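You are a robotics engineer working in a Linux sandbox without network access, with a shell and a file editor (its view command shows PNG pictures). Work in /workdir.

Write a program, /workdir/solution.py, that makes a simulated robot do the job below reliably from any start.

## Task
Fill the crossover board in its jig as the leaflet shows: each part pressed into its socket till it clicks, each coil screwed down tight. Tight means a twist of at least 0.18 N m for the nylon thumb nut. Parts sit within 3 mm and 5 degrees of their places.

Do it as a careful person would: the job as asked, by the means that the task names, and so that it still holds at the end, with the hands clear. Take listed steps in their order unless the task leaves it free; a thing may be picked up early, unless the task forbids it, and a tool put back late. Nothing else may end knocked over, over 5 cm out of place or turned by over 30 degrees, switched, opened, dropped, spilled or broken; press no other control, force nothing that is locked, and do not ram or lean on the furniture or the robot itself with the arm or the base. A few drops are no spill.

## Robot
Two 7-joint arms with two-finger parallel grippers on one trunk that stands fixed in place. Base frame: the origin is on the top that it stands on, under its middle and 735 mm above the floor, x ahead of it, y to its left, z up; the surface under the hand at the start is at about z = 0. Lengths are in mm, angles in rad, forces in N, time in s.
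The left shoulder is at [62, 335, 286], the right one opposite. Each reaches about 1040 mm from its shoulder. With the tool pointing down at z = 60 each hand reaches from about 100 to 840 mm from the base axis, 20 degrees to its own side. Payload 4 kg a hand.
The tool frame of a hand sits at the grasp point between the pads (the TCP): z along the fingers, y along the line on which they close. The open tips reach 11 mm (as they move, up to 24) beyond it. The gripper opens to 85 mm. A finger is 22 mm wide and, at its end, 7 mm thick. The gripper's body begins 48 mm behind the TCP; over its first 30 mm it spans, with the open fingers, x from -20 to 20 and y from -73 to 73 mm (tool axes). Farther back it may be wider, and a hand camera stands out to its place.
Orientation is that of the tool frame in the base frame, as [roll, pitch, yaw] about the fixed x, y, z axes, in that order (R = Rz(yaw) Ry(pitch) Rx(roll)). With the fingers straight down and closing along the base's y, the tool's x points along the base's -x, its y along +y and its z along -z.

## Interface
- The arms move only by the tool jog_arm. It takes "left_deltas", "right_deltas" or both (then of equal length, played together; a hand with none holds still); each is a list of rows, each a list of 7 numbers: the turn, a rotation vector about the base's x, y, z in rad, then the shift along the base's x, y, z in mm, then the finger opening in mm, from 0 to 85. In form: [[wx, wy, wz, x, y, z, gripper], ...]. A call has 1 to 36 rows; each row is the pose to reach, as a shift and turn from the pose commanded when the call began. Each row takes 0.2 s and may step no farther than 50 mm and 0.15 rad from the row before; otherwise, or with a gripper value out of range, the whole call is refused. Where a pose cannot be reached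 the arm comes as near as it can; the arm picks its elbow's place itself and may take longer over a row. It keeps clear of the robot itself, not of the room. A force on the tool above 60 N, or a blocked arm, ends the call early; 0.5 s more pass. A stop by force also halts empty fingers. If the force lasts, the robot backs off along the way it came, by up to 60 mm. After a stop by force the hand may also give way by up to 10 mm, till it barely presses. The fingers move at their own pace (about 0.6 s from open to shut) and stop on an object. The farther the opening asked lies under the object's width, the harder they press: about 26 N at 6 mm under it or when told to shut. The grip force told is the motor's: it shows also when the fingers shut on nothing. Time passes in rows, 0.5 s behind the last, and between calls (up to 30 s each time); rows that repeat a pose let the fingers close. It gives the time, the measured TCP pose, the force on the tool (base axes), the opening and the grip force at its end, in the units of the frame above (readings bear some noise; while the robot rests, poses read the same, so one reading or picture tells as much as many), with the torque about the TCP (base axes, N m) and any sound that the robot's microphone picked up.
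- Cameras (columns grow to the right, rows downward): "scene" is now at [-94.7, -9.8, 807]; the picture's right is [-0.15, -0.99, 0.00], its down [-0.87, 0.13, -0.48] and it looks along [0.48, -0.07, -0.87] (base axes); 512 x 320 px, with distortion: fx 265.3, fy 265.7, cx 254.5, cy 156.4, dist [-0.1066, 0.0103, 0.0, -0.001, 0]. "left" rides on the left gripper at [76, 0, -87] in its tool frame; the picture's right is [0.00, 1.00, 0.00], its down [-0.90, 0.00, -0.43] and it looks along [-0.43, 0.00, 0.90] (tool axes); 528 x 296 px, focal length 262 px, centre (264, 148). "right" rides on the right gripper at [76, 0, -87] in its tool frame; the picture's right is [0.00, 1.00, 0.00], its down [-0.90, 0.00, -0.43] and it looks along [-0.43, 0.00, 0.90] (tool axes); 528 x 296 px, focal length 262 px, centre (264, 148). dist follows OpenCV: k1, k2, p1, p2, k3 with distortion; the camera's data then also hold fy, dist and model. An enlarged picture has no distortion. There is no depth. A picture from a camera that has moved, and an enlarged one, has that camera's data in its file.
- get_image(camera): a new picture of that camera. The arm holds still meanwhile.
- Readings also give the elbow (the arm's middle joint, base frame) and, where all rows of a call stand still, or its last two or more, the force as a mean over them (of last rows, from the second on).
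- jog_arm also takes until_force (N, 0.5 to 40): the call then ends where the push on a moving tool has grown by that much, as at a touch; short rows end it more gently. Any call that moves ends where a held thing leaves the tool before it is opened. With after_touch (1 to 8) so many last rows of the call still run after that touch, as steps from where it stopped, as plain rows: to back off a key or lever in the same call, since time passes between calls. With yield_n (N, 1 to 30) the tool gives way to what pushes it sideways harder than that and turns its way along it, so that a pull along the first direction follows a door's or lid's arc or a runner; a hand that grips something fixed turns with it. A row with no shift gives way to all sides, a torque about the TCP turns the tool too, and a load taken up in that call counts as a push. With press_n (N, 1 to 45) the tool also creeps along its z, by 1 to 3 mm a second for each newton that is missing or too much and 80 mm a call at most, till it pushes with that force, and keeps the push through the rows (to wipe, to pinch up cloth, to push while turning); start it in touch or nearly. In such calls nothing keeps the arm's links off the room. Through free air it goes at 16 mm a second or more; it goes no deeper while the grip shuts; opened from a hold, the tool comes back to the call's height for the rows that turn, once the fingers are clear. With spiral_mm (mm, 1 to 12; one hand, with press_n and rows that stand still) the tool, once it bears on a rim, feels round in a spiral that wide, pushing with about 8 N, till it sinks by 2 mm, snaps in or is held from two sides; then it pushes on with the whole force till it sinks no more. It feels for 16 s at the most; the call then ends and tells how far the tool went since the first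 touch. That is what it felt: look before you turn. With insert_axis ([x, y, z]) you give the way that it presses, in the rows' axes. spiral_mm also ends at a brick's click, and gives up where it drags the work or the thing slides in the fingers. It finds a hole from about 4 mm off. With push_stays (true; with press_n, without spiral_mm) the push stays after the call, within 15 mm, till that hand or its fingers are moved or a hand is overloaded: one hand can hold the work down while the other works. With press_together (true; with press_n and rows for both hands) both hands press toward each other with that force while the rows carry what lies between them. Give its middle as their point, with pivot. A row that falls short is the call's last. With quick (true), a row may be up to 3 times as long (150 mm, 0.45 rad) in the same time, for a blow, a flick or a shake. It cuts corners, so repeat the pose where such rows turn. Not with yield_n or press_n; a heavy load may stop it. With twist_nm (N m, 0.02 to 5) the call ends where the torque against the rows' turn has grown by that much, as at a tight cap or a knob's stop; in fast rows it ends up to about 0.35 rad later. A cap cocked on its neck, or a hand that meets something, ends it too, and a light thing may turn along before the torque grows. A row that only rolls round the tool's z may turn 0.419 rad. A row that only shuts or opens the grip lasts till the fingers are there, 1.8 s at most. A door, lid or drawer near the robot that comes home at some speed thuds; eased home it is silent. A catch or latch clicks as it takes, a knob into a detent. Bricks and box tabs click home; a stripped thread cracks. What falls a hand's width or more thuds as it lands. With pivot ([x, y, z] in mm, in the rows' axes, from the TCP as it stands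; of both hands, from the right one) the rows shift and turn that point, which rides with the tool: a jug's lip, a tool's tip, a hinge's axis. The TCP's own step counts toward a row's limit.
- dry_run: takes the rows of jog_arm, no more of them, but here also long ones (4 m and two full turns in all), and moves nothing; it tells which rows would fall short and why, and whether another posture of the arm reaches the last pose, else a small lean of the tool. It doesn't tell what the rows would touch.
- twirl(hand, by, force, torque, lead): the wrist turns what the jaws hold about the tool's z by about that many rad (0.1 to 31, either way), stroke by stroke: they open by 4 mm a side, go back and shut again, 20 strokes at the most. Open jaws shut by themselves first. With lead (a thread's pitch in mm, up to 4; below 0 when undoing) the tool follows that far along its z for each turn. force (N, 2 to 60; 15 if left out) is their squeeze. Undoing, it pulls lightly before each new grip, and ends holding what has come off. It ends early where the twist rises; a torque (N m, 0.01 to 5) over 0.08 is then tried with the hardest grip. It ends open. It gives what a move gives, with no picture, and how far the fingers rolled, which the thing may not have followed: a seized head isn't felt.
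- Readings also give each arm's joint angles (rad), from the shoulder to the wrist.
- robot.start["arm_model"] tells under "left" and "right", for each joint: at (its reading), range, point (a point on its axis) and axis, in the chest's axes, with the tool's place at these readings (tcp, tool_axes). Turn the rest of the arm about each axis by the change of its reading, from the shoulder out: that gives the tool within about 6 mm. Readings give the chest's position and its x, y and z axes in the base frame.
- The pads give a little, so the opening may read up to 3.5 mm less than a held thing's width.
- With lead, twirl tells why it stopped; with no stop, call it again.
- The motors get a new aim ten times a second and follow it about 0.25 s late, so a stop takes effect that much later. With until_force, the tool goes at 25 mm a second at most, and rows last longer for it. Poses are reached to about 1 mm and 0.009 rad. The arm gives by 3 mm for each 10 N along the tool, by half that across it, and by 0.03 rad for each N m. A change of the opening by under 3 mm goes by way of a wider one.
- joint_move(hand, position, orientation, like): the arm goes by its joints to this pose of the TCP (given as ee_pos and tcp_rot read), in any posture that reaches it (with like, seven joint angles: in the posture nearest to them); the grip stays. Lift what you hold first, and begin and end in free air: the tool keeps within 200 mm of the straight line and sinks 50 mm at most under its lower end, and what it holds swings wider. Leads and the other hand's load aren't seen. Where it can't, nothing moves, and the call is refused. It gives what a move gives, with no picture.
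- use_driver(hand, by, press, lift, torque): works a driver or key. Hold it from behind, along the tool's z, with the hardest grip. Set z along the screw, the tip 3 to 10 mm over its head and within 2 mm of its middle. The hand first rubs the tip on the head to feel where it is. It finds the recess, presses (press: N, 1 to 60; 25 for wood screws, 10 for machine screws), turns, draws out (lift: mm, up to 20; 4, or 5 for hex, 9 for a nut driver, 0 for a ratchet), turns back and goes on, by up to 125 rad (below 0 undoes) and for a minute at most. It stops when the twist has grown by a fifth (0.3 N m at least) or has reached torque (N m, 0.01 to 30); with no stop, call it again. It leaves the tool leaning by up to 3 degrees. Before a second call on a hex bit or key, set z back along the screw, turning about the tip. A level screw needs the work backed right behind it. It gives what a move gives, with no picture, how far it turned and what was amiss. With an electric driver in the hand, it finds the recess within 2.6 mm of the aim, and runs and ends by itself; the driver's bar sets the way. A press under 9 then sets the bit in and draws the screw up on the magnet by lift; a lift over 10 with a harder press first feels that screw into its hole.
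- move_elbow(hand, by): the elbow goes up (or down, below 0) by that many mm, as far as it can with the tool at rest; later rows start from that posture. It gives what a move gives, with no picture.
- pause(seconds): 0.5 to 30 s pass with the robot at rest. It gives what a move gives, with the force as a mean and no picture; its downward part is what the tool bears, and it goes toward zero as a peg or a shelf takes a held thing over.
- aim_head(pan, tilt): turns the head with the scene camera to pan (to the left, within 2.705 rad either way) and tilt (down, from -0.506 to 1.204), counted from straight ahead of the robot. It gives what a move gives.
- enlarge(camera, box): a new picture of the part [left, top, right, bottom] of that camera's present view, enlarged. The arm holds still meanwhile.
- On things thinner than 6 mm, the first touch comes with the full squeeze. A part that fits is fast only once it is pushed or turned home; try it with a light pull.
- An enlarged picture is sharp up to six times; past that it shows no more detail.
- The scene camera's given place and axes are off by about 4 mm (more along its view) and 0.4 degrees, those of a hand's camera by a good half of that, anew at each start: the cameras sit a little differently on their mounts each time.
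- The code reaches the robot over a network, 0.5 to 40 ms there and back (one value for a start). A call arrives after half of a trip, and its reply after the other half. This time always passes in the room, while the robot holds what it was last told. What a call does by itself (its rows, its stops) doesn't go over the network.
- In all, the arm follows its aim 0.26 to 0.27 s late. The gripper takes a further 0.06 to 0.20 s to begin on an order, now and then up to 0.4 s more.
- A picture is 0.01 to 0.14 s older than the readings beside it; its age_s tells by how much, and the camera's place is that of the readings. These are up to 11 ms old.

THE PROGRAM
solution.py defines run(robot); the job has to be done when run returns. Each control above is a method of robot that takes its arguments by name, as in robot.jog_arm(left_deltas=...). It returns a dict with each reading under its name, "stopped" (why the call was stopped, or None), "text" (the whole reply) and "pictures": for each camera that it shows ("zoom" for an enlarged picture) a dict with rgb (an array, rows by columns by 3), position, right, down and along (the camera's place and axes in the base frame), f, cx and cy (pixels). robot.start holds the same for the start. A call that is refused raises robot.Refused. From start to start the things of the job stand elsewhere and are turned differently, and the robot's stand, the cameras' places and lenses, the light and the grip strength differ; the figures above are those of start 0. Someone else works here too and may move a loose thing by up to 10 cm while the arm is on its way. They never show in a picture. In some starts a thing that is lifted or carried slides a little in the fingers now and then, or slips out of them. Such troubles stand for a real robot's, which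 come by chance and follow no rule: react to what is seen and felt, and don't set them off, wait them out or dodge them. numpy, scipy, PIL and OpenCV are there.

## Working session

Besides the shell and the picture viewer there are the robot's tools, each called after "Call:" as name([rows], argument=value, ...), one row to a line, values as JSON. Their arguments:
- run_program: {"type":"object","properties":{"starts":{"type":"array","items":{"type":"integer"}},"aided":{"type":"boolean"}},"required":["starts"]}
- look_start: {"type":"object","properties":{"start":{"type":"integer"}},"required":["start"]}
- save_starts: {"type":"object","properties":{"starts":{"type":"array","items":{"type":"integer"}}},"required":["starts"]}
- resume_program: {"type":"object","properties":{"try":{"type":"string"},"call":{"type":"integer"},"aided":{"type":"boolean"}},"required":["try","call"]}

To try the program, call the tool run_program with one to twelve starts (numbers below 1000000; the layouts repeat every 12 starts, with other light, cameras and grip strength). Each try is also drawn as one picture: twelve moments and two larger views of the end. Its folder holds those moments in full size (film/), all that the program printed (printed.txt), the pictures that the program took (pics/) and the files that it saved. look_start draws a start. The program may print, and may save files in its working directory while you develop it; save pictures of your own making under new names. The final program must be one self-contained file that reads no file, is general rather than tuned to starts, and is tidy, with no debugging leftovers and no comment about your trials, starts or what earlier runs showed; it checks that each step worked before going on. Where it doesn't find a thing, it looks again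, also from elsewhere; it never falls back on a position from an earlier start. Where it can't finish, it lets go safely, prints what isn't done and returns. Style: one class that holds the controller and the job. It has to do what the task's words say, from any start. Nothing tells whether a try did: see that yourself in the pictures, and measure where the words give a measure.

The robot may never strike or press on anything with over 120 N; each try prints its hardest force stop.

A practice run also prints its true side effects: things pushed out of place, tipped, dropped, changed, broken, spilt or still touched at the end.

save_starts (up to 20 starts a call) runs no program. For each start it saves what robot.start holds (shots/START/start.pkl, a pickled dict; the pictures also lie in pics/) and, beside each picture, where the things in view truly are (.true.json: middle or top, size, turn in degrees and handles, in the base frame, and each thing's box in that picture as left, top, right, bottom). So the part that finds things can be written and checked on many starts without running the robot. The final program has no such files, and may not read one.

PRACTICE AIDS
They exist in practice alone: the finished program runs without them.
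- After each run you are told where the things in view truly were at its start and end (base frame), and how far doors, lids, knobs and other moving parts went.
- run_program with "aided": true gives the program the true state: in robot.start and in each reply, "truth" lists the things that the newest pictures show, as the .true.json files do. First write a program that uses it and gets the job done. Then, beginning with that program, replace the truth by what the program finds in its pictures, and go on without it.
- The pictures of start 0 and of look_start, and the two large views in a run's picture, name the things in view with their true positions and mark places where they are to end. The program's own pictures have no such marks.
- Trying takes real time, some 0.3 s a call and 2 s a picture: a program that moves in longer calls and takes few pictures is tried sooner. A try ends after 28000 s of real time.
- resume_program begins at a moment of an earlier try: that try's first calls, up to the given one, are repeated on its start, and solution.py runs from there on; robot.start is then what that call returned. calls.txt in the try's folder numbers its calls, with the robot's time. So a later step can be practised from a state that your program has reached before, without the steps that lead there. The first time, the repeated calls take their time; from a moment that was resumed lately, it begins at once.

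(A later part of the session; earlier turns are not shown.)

```bash
cd /workdir && ls && wc -l src/*.py
```

```text
ba.py
ba2.py
dev.py
dims.py
e1.py
e2.py
e3.py
e4.py
e5.py
e6.py
ev.py
kin.py
lg.sh
my
off.py
pics
runs
sh.py
sheet.py
shots
solution.py
src
start0
sub.py
sv.py
t.py
t10.py
t11.py
t12.py
t13.py
t14.py
t15.py
t16.py
t17.py
t18.py
t19.py
t2.py
t20.py
t21.py
t22.py
t3.py
t4.py
t5.py
t6.py
t7.py
t8.py
t9.py
x1.py
x2.py
x3.py
    84 src/00_head.py
   176 src/10_geometry.py
    92 src/15_arm.py
   238 src/20_fit.py
   149 src/25_colour.py
   128 src/27_scene.py
   124 src/28_parts.py
   110 src/30_plan.py
   244 src/50_robot.py
   134 src/52_find.py
   147 src/54_plan.py
   227 src/56_work.py
   105 src/58_job.py
  1958 total
```

```bash
cd /workdir && cat src/00_head.py src/10_geometry.py src/15_arm.py src/50_robot.py
```

```text
"""Fill the crossover board: coils onto their studs, thumb nuts tight, then the plug-in parts.

The plug-in parts lie on their sides. One hand picks a part up, the other takes it over by its top
end, and presses it into its socket. Things are measured by fitting their edges in enlarged pictures
of the hand cameras, which are first calibrated on the rings of the sockets.

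Lengths are in mm and poses are 4 x 4 matrices. A part's frame sits in the middle of its body, with
x along its row of pins and z from the pins to its top. The board's frame sits on top of its middle
socket, with x toward the studs.
"""
from bisect import bisect_left
from functools import lru_cache
from itertools import islice, product
from types import SimpleNamespace as Record

import cv2
import numpy as np
from scipy.optimize import least_squares, minimize
from scipy.spatial.transform import Rotation

HANDS = ("left", "right")
DEG = np.pi / 180
X, Y, Z = np.eye(3)


def kind_of_part(colour, size, pitch=0.0, bore=0.0, is_round=False, keyed=False):
    return Record(colour=colour, half=np.array(size) / 2, pitch=pitch, bore=bore, is_round=is_round, keyed=keyed)


KINDS = {
    "large coil": kind_of_part("coil", (55.8, 55.8, 24), bore=7.4, is_round=True),
    "medium coil": kind_of_part("coil", (45.8, 45.8, 20), bore=7.4, is_round=True),
    "small coil": kind_of_part("coil", (35.8, 35.8, 17), bore=7.4, is_round=True),
    "thumb nut": kind_of_part("white", (23.6, 23.6, 14), bore=6.6, is_round=True),
    "resistor": kind_of_part("white", (30, 11, 16), pitch=21),
    "red capacitor": kind_of_part("red", (26, 11, 20), pitch=18),
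    "yellow capacitor": kind_of_part("yellow", (32, 18, 28), pitch=24),
    "blue capacitor": kind_of_part("blue", (20, 20, 34), pitch=8, is_round=True),
    "fuse": kind_of_part("orange", (20, 9, 16), pitch=13),
    "grey terminal block": kind_of_part("grey", (21, 14, 17), pitch=10.5, keyed=True),
    "green terminal block": kind_of_part("green", (21, 14, 17), pitch=10.5, keyed=True),
    "rack": kind_of_part("wood", (110, 210, 12)),
    "carton": kind_of_part("wood", (158, 239, 80)),
}
# A nut is a dished wheel on a narrower boss: radius and height of the wheel's two rims, and the depth of the dish.
NUT_RIMS, NUT_DISH = ((11.45, 7.0), (11.7, -3.5)), 1.2
PIN_LENGTH = 6.0
LIMB_RADIUS = 54.0
HAND_CAMERA = np.array([[0, -0.9018, -0.4321, 76], [1, 0, 0, 0], [0, -0.4321, 0.9018, -87], [0, 0, 0, 1]])

# How far a hand comes in along its fingers, and the wrist's stroke on a nut (rad).
APPROACH = 55.0
STROKE = 4.4
# The fingers are told to close this far under a part's width. A nut gets this twist (N m).
SQUEEZE = 9.0
NUT_TORQUE = 0.3
# The play of each open finger beside a part, the room then wanted round the hand, and what that choice costs.
GRIP_PLAYS = ((5, 3, 0), (3, 2, 0.8), (2, 1, 2))

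# The leaflet: each stud's coil and place, and in their order the parts with their sockets (x, y, turn).
# A terminal block has its wire holes on its +y face, which the turn brings to the board's front.
STUDS = (("large coil", 57, 88), ("medium coil", 57, 0), ("small coil", 57, -85))
SOCKETS = (
    ("resistor", 0, 76, 0), ("resistor", 0, 0, 0), ("resistor", 0, -38, 0),
    ("red capacitor", -48, 66, 90), ("red capacitor", -48, -66, 90),
    ("yellow capacitor", 0, 38, 0), ("yellow capacitor", 0, -76, 0),
    ("blue capacitor", 0, 114, 0), ("blue capacitor", 0, -114, 0),
    ("fuse", -48, 22, 90),
    ("green terminal block", -48, 110, 90), ("grey terminal block", -48, -22, 90), ("grey terminal block", -48, -110, 90),
)
SOCKET_HEIGHT = 7.0
SOCKET_LEVEL = 20.8
STUD_EXCESS = 10.0
THREAD_LENGTH = 6.7
BENCH_HALF_WIDTH = 590.0

# The corners of the tent that the leaflet forms, over the middle of its footprint.
LEAFLET = np.array([(x, y, z) for x, z in ((-96, 0), (96, 0), (61, 257)) for y in (-211, 211)], float)

# Ranges of hue and saturation, once the table has its usual tint.
TABLE_TINT = np.float32([0.95, 1.0, 1.05])
HUES = {"red": (340, 8, 0.5, 1), "orange": (8, 33, 0.62, 1), "yellow": (40, 68, 0.62, 1), "green": (95, 158, 0.35, 1),
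        "teal": (162, 200, 0.4, 1), "blue": (202, 250, 0.55, 1), "wood": (12, 48, 0.2, 0.95)}


# ---------------------------------------------------------------- poses and solids

def unit(v):
    v = np.asarray(v, float)
    return v / np.maximum(np.linalg.norm(v, axis=-1, keepdims=True), 1e-9)


def turn(axis, angle):
    """Rotation matrices about the coordinate axis 0, 1 or 2, for an angle or an array of angles."""
    c, s = np.cos(angle), np.sin(angle)
    i, j = (axis + 1) % 3, (axis + 2) % 3
    R = np.zeros(np.shape(angle) + (3, 3))
    R[..., axis, axis] = 1
    R[..., i, i], R[..., j, j], R[..., j, i], R[..., i, j] = c, c, s, -s
    return R


def spin(vector):
    return Rotation.from_rotvec(vector).as_matrix()


def spin_of(R):
    return Rotation.from_matrix(R).as_rotvec()


def axes(z, x):
    """The rotation with this z axis whose x axis is nearest to the given one."""
    z = unit(z)
    y = unit(np.cross(z, x))
    return np.stack([np.cross(y, z), y, z + 0 * y], -1)


def pose(p=(0, 0, 0), R=np.eye(3)):
    p, R = np.asarray(p, float), np.asarray(R, float)
    T = np.zeros(np.broadcast_shapes(p.shape[:-1], R.shape[:-2]) + (4, 4))
    T[..., :3, :3], T[..., :3, 3], T[..., 3, 3] = R, p, 1
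    return T


def inverse(T):
    return np.linalg.inv(T)


def placed(T, points):
    """Points (n, 3) given in the frame or frames T, in the outer frame."""
    return np.asarray(points, float) @ np.swapaxes(T[..., :3, :3], -1, -2) + T[..., None, :3, 3]


def shifted(T, by):
    return pose(T[..., :3, 3] + by, T[..., :3, :3])


def gap(A, B):
    """Distance and angle between two poses."""
    return np.linalg.norm(A[:3, 3] - B[:3, 3]), np.linalg.norm(spin_of(A[:3, :3] @ B[:3, :3].T))


def straight(A, B, step=40.0):
    """Poses along the straight way from one pose to another."""
    distance, angle = gap(A, B)
    shares = np.linspace(0, 1, int(max(distance / step, angle / 0.13)) + 2)[1:, None]
    return pose(A[:3, 3] + shares * (B - A)[:3, 3], spin(shares * spin_of(B[:3, :3] @ A[:3, :3].T)) @ A[:3, :3])


def solid(T, half, is_round=False):
    """A box, or a cylinder about its z axis."""
    return Record(T=T, half=np.asarray(half, float), is_round=is_round)


def block(x, y, z, T=np.eye(4), is_round=False):
    """The solid between these limits in the frame T."""
    limits = np.sort([x, y, z], axis=1)
    return solid(T @ pose(limits.mean(1)), (limits[:, 1] - limits[:, 0]) / 2, is_round)


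def moved(T, solids):
    return [solid(T @ s.T, s.half, s.is_round) for s in solids]


def distance_to(solids, points):
    """Signed distance from points (.., 3) to the nearest of the solids."""
    nearest = np.full(points.shape[:-1], np.inf)
    for s in solids:
        local = np.abs((points - s.T[:3, 3]) @ s.T[:3, :3])
        out = local - s.half
        if s.is_round:
            out[..., 0], out[..., 1] = np.hypot(local[..., 0], local[..., 1]) - s.half[0], -s.half[0]
        inside = np.minimum(np.maximum(np.maximum(out[..., 0], out[..., 1]), out[..., 2]), 0)
        out = np.maximum(out, 0)
        nearest = np.minimum(nearest, np.sqrt(np.einsum("...i,...i", out, out)) + inside)
    return nearest


def clearance(solids, points, enough=20.0, floor=0.0):
    """The distance from points (.., 3) to the solids and to the floor level, as far as it is less than enough."""
    result, flat = np.minimum(points[..., 2] - floor, enough), points.reshape(-1, 3)
    low, high = flat.min(0), flat.max(0)
    for s in solids:
        extent = np.abs(s.T[:3, :3]) @ s.half + enough
        if (s.T[:3, 3] - extent < high).all() and (s.T[:3, 3] + extent > low).all():
            result = np.minimum(result, distance_to([s], points))
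    return result


def skin(s, spacing):
    """Points on a solid's surface."""
    ticks = [np.linspace(-h, h, int(np.ceil(2 * h / spacing)) + 1) for h in s.half]
    grid = np.stack(np.meshgrid(*ticks), -1).reshape(-1, 3)
    grid = grid[np.isclose(np.abs(grid), s.half).any(1)]
    if s.is_round:
        grid[:, :2] = unit(grid[:, :2]) * np.abs(grid[:, :2]).max(1, keepdims=True)
    return placed(s.T, grid)


def hidden(solids, points, eye, swell=0.0):
    """Whether one of the solids stands between the eye and each point."""
    result = np.zeros(points.shape[:-1], bool)
    for s in solids:
        start = (points - s.T[:3, 3]) @ s.T[:3, :3]
        way = (eye - points) @ s.T[:3, :3] + 1e-9
        ends = (-(s.half + swell) - start) / way, (s.half + swell - start) / way
        enter, leave = np.minimum(*ends), np.maximum(*ends)
        if s.is_round:
            a, b = (way[..., :2] ** 2).sum(-1), (way * start)[..., :2].sum(-1)
            root = np.sqrt(np.maximum(b * b - a * ((start[..., :2] ** 2).sum(-1) - (s.half[0] + swell) ** 2), 0))
            enter[..., 0], leave[..., 0] = (-b - root) / a, (-b + root) / a
        result |= np.maximum(enter.max(-1), 0) < np.minimum(leave.min(-1), 1)
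    return result


def part_solids(name, T=np.eye(4)):
    """A part's body, and a slab round its pins."""
    kind = KINDS[name]
    solids = [solid(T, kind.half, kind.is_round)]
    if kind.pitch:
        w, foot = kind.pitch / 2 + 0.7, -kind.half[2]
        solids.append(block((-w, w), (-0.7, 0.7), (foot - PIN_LENGTH, foot), T))
    return solids


def tip_reach(opening):
    """How far the finger tips stand beyond the TCP."""
    return np.sqrt(57.5 ** 2 - (opening / 2 - 5.5) ** 2) - 33.3


def finger_solids(opening):
    tip, solids = tip_reach(opening), []
    for x, inner, outer, back, front in ((11, 0, 7, 37.5, 0), (7.5, 7, 13.2, 40, 6.5), (12, 0, 31, 57, 38)):
        solids += [block((-x, x), side * (opening / 2 + np.array([inner, outer])), (tip - back, tip - front))
                   for side in (1, -1)]
    return solids


@lru_cache(maxsize=None)
def hand_solids(opening):
    """The gripper with its cameras and the wrist, in the tool frame."""
    span = max(66, opening / 2 + 31)
    return finger_solids(opening) + [
        block((-20, 20), (-span, span), (-100, min(-48, tip_reach(opening) - 57))),
        block((-20, 20), (opening / 2 - 6, span), (-60, tip_reach(opening) - 55)),
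        block((-20, 20), (6 - opening / 2, -span), (-60, tip_reach(opening) - 55)),
        block((-38, 38), (-38, 38), (-275, -100), is_round=True),
        block((-53, -30), (-17, 17), (-123, -82)),
        block((64, 100), (-14, 14), (-117, -81)),
        block((35, 70), (-6, 6), (-127, -103)),
        block((35, 80), (-46, 46), (-170, -131)),
    ]


@lru_cache(maxsize=None)
def hand_skin(opening):
    """Points on the fingers, and points on the rest of the hand."""
    solids = hand_solids(opening)
    return (np.vstack([skin(s, 5.5) for s in solids[:2]] + [skin(s, 8) for s in solids[2:4]]),
            np.vstack([skin(s, 14) for s in solids[4:6]] + [skin(s, 24) for s in solids[6:]]))


# ---------------------------------------------------------------- the arms

def arm_of(model, chest):
    """An arm's links and axes with all joints at zero."""
    P, A = np.vstack([model["point"], model["tcp"]]) + chest, unit(model["axis"])
    R = np.array(model["tool_axes"]).T
    for i, angle in enumerate(model["at"]):
        back = spin(-angle * A[i])
        P[i + 1:], A[i + 1:], R = (P[i + 1:] - P[i]) @ back.T + P[i], A[i + 1:] @ back.T, back @ R
    axis = np.abs(A).argmax(1)
    low, high = np.array(model["range"]).T
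    upper, fore, hand = np.diff(P[[1, 3, 5, 7], 2])
    return Record(axis=axis, sign=np.sign(A[np.arange(7), axis]), base=P[0], links=np.diff(P, axis=0), tool=np.round(R),
                  low=low, high=high, shoulder=np.r_[P[0, :2], P[1, 2]], upper=upper, fore=fore, hand=hand)


def forward(arm, q):
    """The places of the joints (.., 7, 3) and the tool's pose."""
    R, places = np.eye(3), [np.broadcast_to(arm.base, q.shape[:-1] + (3,))]
    for i in range(7):
        R = R @ turn(arm.axis[i], arm.sign[i] * q[..., i])
        places.append(places[-1] + R @ arm.links[i])
    return np.stack(places[:-1], -2), pose(places[-1], R @ arm.tool)


def ball_joint(R):
    return np.stack([np.arctan2(R[..., 1, 2], R[..., 0, 2]), np.arccos(np.clip(R[..., 2, 2], -1, 1)),
                     np.arctan2(R[..., 2, 1], -R[..., 2, 0])], -1)


def backward(arm, T, swivel):
    """Joint angles for tool poses and swivels of the elbow (broadcast), and their room to the limits."""
    wrist = T[..., :3, 3] - arm.hand * T[..., :3, 2]
    aim, a, b = wrist - arm.shoulder + np.zeros(np.shape(swivel) + (3,)), arm.upper, arm.fore
    for _ in range(3):
        way = unit(aim)
        bend = np.arccos(np.clip(((aim * aim).sum(-1) - a * a - b * b) / (2 * a * b), -1, 1))
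        up = unit(Z - way * way[..., 2:])
        out = up * np.cos(swivel)[..., None] + np.cross(way, up) * np.sin(swivel)[..., None]
        lift = np.arctan2(b * np.sin(bend), a + b * np.cos(bend))[..., None]
        z, y = way * np.cos(lift) + out * np.sin(lift), np.cross(out, way)
        upper = np.stack([np.cross(y, z), y, z], -1)
        rest = np.swapaxes(upper @ turn(1, bend), -1, -2) @ T[..., :3, :3] @ arm.tool.T
        q = np.concatenate([ball_joint(upper), bend[..., None], ball_joint(rest)], -1) * arm.sign
        miss = wrist - forward(arm, q)[0][..., 5, :]
        aim = aim + miss
    backward_lean = np.abs(q[..., 2]) > 2
    q[backward_lean, :3] = q[backward_lean, :3] * [1, -1, 1] - np.pi * np.sign(q[backward_lean, :3]) * [1, 0, 1]
    room = np.minimum(q - arm.low, arm.high - q)
    room[..., 3] = np.minimum(3 * (arm.high[3] - q[..., 3]), q[..., 3] - 0.15)
    room[..., 5] = np.minimum(room[..., 5], np.abs(q[..., 5]))
    return q, np.where(np.linalg.norm(miss, axis=-1) < 4, room.min(-1), -1.0)


def posture(arm, T):
    """Joint angles for tool poses with the elbow up, and their strain: 0 at ease, infinite out of reach."""
    q, room = backward(arm, T[..., None, :, :], np.array([0, -20, 20]) * DEG)
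    strain = 6 * np.maximum(0.65 - np.maximum(room, 0), 0) ** 2 + np.maximum(np.abs(q[..., 4]) - 1.6, 0)
    return q[..., 0, :], np.where(room[..., 0] > 0.12, strain @ [0.5, 0.25, 0.25], np.inf)


def limb_points(places):
    """Points along the upper arm and the forearm."""
    share = np.linspace(0, 1, 7)[:, None]
    return np.concatenate([places[..., [a], :] * (1 - share) + places[..., [b], :] * share for a, b in ((1, 3), (3, 5))], -2)[..., 2:, :]


def rod(a, b, radius, excess=0.0):
    return solid(pose((a + b) / 2, axes(b - a, (0.6, 0.7, 0.4))), (radius, radius, np.linalg.norm(b - a) / 2 + excess), True)


def limb_solids(places):
    """The upper arm and the forearm."""
    return [rod(places[1], places[3], LIMB_RADIUS + 12, 45), rod(places[3], places[5], LIMB_RADIUS, 45)]


def trunk_solids(arms):
    """What stands still of the robot: the head's pole with its foot and plate, and the arms' bases."""
    return [rod(0 * Z, 42 * Z, 51), block((-110, 66), (-27, 27), (55, 92)), rod(np.r_[-6, 0, 80], np.r_[-140, 0, 650], 22)] + [
        s for arm in arms for s in (rod(arm.base * [1, 1, 0], arm.base, 49), rod(arm.base, arm.shoulder, 57, 30))]


def other(hand):
    return HANDS[hand == "left"]


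# The turns of the tool, and the lines of sight in its camera, among which a viewpoint is chosen.
LOOKING_DOWN = np.array([spin(tilt * DEG * turn(2, way * DEG) @ X) @ turn(2, yaw * DEG) @ axes(-Z, X)
                         for tilt, way in [(0, 0), *product((22, 44), range(0, 360, 45))] for yaw in range(0, 360, 30)])
SIGHT_LINES = unit(list(product((-0.38, 0, 0.38), (-0.3, -0.03), [1])))


# ---------------------------------------------------------------- the controller and the job

class Job:
    """Drives the robot through the job. A step that fails raises RuntimeError and is tried anew."""

    def __init__(self, robot):
        self.robot, self.now = robot, robot.start
        self.arms = {hand: arm_of(robot.start["arm_model"][hand], robot.start["chest position"]) for hand in HANDS}
        self.grip = dict.fromkeys(HANDS, 85)
        self.load = dict.fromkeys(HANDS)
        self.mounts = {"left": HAND_CAMERA, "right": HAND_CAMERA, "scene": np.eye(4)}
        self.board = self.leaflet = self.head = None
        self.trunk = trunk_solids(self.arms.values())
        self.fixtures, self.things, self.mounted, self.leads = [], [], [], []
        self.has_dropped = False

    # ------------------------------------------------------------ readings

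    def call(self, control, **arguments):
        try:
            reply = getattr(self.robot, control)(**arguments)
        except self.robot.Refused as refusal:
            raise RuntimeError(f"{control} was refused: {refusal}") from None
        if "left_ee_pos" in reply:
            self.now = reply
        for hand, load in self.load.items():
            if load and self.now[hand + "_opening"] < self.grip[hand] + 2.5:
                self.miss(self.load_pose(hand)[:3, 3])
                self.load[hand] = None
                raise RuntimeError(f"the {load.name} slipped out of the {hand} hand")
        return reply

    def miss(self, place):
        """Note that a part has fallen down here, to be looked for."""
        self.leads.append(place * [1, 1, 0])
        self.has_dropped = True

    def tool(self, hand):
        return pose(self.now[hand + "_ee_pos"], Rotation.from_euler("xyz", self.now[hand + "_tcp_rot"]).as_matrix())

    def joints(self, hand):
        return np.array(self.now[hand + "_joint angles"])

    def opening(self, hand):
        return min(85, max(0, round(self.now[hand + "_opening"])))

    def load_pose(self, hand):
        return self.tool(hand) @ self.load[hand].T

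    def present_grip(self, hand):
        return Record(T=inverse(self.load[hand].T), width=self.load[hand].width)

    # ------------------------------------------------------------ what is in the way

    def arm_solids(self, hand):
        return limb_solids(forward(self.arms[hand], self.joints(hand))[0]) + moved(self.tool(hand), hand_solids(self.opening(hand)))

    def load_solids(self, hand):
        return part_solids(self.load[hand].name, self.load_pose(hand)) if self.load[hand] else []

    def standing_solids(self):
        """The trunk, the board as filled so far, what stands round it, and walls at the ends of the bench."""
        solids = self.trunk + [s for thing in self.fixtures + self.mounted for s in part_solids(thing.name, thing.T)]
        if self.board is not None:
            solids += board_solids(self.board)
            solids += [block((-600, 600), side * (BENCH_HALF_WIDTH + np.array([30, 600])), (-20, 200), self.board) for side in (1, -1)]
        return solids + (leaflet_solids(self.leaflet) if self.leaflet is not None else [])

    def obstacles(self, without=None):
        solids = self.standing_solids()
        for thing in self.things:
            if thing is not without:
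                radius = 32 if thing.colour == "coil" else 21
                solids += part_solids(thing.name, thing.T) if thing.name else [solid(pose(thing.place), (radius, radius, 12), True)]
        return solids

    def room(self, hand, poses, solids, opening=None, load=None):
        """The least room for the hand at these poses: of its fingers and load, and of all behind them less a margin."""
        fingers, body = hand_skin(self.grip[hand] if opening is None else opening)
        if load:
            fingers = np.vstack([fingers] + [skin(s, 9) for s in part_solids(load.name, load.T)])
        return min(clearance(solids, placed(poses, fingers), floor=-3).min(), clearance(solids, placed(poses, body), 26).min() - 6)

    def limb_room(self, hand, q, solids):
        places = forward(self.arms[hand], q)[0]
        others = [s for s in solids if np.linalg.norm(s.T[:2, 3] - self.arms[hand].base[:2]) > 1]
        return clearance(others, limb_points(places), 100).min() - LIMB_RADIUS

    # ------------------------------------------------------------ moving

    def rows(self, hand, path, openings=None):
        T = self.tool(hand)
        turns = spin_of(path[:, :3, :3] @ T[:3, :3].T)
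        for before, vector in zip(turns, turns[1:]):
            if np.linalg.norm(vector - before) > np.pi:
                vector -= 2 * np.pi * unit(vector)
        return np.c_[turns, path[:, :3, 3] - T[:3, 3], openings or [self.grip[hand]] * len(path)].tolist()

    def jog(self, hand, path, openings=None, **options):
        """Run through up to 36 poses. Unless the options ask for a stop, one is a failure."""
        reply = self.call("jog_arm", **{hand + "_deltas": self.rows(hand, np.asarray(path), openings)}, **options)
        if reply["stopped"] and (not options or "left the tool" in reply["stopped"]):
            raise RuntimeError(f"the {hand} hand was stopped: {reply['stopped']}")
        return reply

    def slide(self, hand, T, step=40.0, **options):
        return self.jog(hand, straight(self.tool(hand), T, step)[:36], **options)

    def settle(self, hand, T, within=0.45):
        """Go straight to a pose nearby and correct what is amiss."""
        for _ in range(4):
            self.jog(hand, [*straight(self.tool(hand), T, 20), T])
            distance, angle = gap(self.tool(hand), T)
            if distance < within and angle < within / 50:
                return
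        if distance > 2 + within:
            raise RuntimeError(f"the {hand} hand doesn't reach its pose")

    def set_grip(self, hand, opening):
        self.grip[hand] = int(np.clip(round(opening), 0, 85))
        return self.jog(hand, [self.tool(hand)])

    def falls_short(self, hand, path):
        return f"{hand} hand would fall short" in self.call("dry_run", **{hand + "_deltas": self.rows(hand, path)})

    def raise_elbow(self, hand):
        arm = self.arms[hand]
        q, strain = posture(arm, self.tool(hand))
        sag = forward(arm, q)[0][3, 2] - forward(arm, self.joints(hand))[0][3, 2]
        if np.isfinite(strain) and sag > 14:
            self.call("move_elbow", hand=hand, by=float(sag))

    def route(self, hand, stations):
        """Joint angles and tool poses, a row apart, on the way by the joints through these poses."""
        arm, start = self.arms[hand], self.tool(hand)
        goals, strain = posture(arm, np.array(stations))
        if not np.isfinite(strain).all():
            return None
        here, strain = posture(arm, start)
        here = here if np.isfinite(strain) and abs(here[6] - self.joints(hand)[6]) < 2 else self.joints(hand)
        q = np.vstack([np.linspace(a, b, 600) for a, b in zip([here, *goals], goals)])
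        T = forward(arm, q)[1]
        effort = np.maximum(np.linalg.norm(np.diff(T[:, :3, 3], axis=0), axis=1) / 40,
                            np.linalg.norm(spin_of(T[1:, :3, :3] @ np.swapaxes(T[:-1, :3, :3], 1, 2)), axis=1) / 0.12).cumsum()
        picks = np.searchsorted(effort, np.linspace(0, effort[-1], int(effort[-1]) + 2)[1:-1])
        return np.vstack([q[picks], goals[-1:]]), np.concatenate([T[picks], stations[-1][None]])

    def travel(self, hand, goal):
        """Go to a pose through free air, over what is in the way."""
        start, solids = self.tool(hand), self.obstacles() + self.arm_solids(other(hand)) + self.load_solids(other(hand))
        at_ends = min(self.room(hand, T, solids, load=self.load[hand]) for T in (start, goal))
        ways, hub = [], self.outward(hand, -15, 380, 230)
        for height, by_hub in ((0, 0), (90, 0), (130, 0), (180, 0), (130, 1), (250, 0), (200, 1), (330, 0)):
            up, over = ([shifted(T, (height - T[2, 3]) * Z)] if height > T[2, 3] + 5 else [] for T in (start, goal))
            route = self.route(hand, up + [hub] * by_hub + over + [goal])
            if route:
                ways.append((min(self.room(hand, route[1], solids, load=self.load[hand]), self.limb_room(hand, route[0], solids)), route))
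                if ways[-1][0] >= min(14, at_ends - 0.5):
                    break
        room, route = max(ways, key=lambda way: way[0], default=(-np.inf, None))
        if room < min(4, at_ends - 2):
            raise RuntimeError(f"the {hand} hand finds no free way")
        self.follow(hand, *route)

    def follow(self, hand, q, path):
        while len(path):
            count = min(len(path), 36)
            while count and self.falls_short(hand, path[:count]):
                count //= 2
            if count:
                self.jog(hand, path[:count])
            else:
                count = min(len(path), 6)
                T = path[count - 1]
                self.call("joint_move", hand=hand, position=T[:3, 3].tolist(), like=q[count - 1].tolist(),
                          orientation=Rotation.from_matrix(T[:3, :3]).as_euler("xyz").tolist())
            self.raise_elbow(hand)
            q, path = q[count:], path[count:]

    def outward(self, hand, bearing, reach, height):
        """The pose with the tool down at a bearing from the shoulder, counted toward the hand's own side."""
        R = turn(2, bearing * DEG * (1 if hand == "left" else -1))
        return pose(self.arms[hand].base * [1, 1, 0] + R @ [reach, 0, height], R @ axes(-Z, X))

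    def rest_pose(self, hand):
        return self.outward(hand, 66, 400, 300)

    def resting_solids(self, hand):
        q, _ = posture(self.arms[hand], self.rest_pose(hand))
        return limb_solids(forward(self.arms[hand], q)[0]) + moved(self.rest_pose(hand), hand_solids(85))

    def park(self, hand):
        if gap(self.tool(hand), self.rest_pose(hand))[0] > 20:
            self.travel(hand, self.rest_pose(hand))

    # ------------------------------------------------------------ pictures

    def picture(self, camera, box):
        shot = self.call("enlarge", camera=camera, box=[int(round(edge)) for edge in box])["pictures"]["zoom"]
        if camera == "scene":
            given = self.head = pose(shot["position"], axes(shot["along"], shot["right"]))
            blinds = self.trunk + self.arm_solids("left") + self.arm_solids("right")
        else:
            given = self.tool(camera)
            blinds = moved(given, finger_solids(self.opening(camera))) + self.arm_solids(other(camera)) + self.trunk
        return new_view(shot["rgb"], shot["f"], (shot["cx"], shot["cy"]), given @ self.mounts[camera], blinds)

    def close_up(self, camera, point, span):
        """An enlarged picture that shows about this many mm from left to right round a point."""
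        shot = self.robot.start["pictures"][camera]
        T = self.tool(camera) @ self.mounts[camera] if camera in HANDS else self.head
        whole, size = new_view(None, shot["f"], (shot["cx"], shot["cy"]), T), np.array(shot["rgb"].shape[1::-1])
        half = size / 2 * np.clip(span * pixels_per_mm(whole, point) / size[0], 1 / 6, 1)
        middle = np.clip(project(whole, point), half, size - half)
        return self.picture(camera, [*(middle - half), *(middle + half)])

    def viewpoint(self, hand, point, distance, slant, views=(), without=None, twist=0):
        """An easy, free pose from which the hand's camera sees a point at about this slant, and not as these views do."""
        mount, solids = self.mounts[hand], self.obstacles(without) + self.resting_solids(other(hand))
        R = np.repeat(LOOKING_DOWN, len(SIGHT_LINES), axis=0)
        sight = (R @ mount[:3, :3] @ np.tile(SIGHT_LINES, (len(LOOKING_DOWN), 1))[..., None])[..., 0]
        eyes = point - distance * sight
        poses = pose(eyes - R @ mount[:3, 3], R)
        q, cost = posture(self.arms[hand], poses)
        cost += 3 * np.abs(np.arccos(-sight[:, 2]) - slant * DEG) + 0.5 * np.abs(q - self.joints(hand)).max(1) + 2 * (1 + R[:, 2, 2])
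        for view in views:
            cost += 5 * np.maximum(40 * DEG - np.arccos(np.clip(sight @ unit(point - view.T[:3, 3]), -1, 1)), 0)
            cost += 4 * np.maximum(twist * DEG - np.arccos(np.clip(R[:, :, 1] @ view.T[:3, 0], -1, 1)), 0)
        halo = np.broadcast_to(point + 12 * np.array([X, -X, Y, -Y, 0 * X]) + 6 * Z, (len(eyes), 5, 3))
        screens = [s for s in solids if 0 < distance_to([s], point) < distance]
        cost += hidden(screens, halo, eyes[:, None]) @ [0.7, 0.7, 0.7, 0.7, 4] + np.linalg.norm(point - self.arms[hand].shoulder) / 250
        for k in np.argsort(cost)[:min(400, np.isfinite(cost).sum())]:
            if self.room(hand, poses[k], solids) > 16 and self.limb_room(hand, q[k], solids) > 20:
                return Record(hand=hand, T=poses[k], cost=cost[k])
        return Record(hand=hand, T=None, cost=np.inf)

    def look(self, hand, point, distance, slant, span, views=(), without=None, twist=0):
        viewpoint = self.viewpoint(hand, point, distance, slant, views, without, twist)
        if viewpoint.T is None:
            raise RuntimeError(f"the {hand} camera has no view of {np.round(point)}")
        self.travel(hand, viewpoint.T)
        return self.close_up(hand, point, span)
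```

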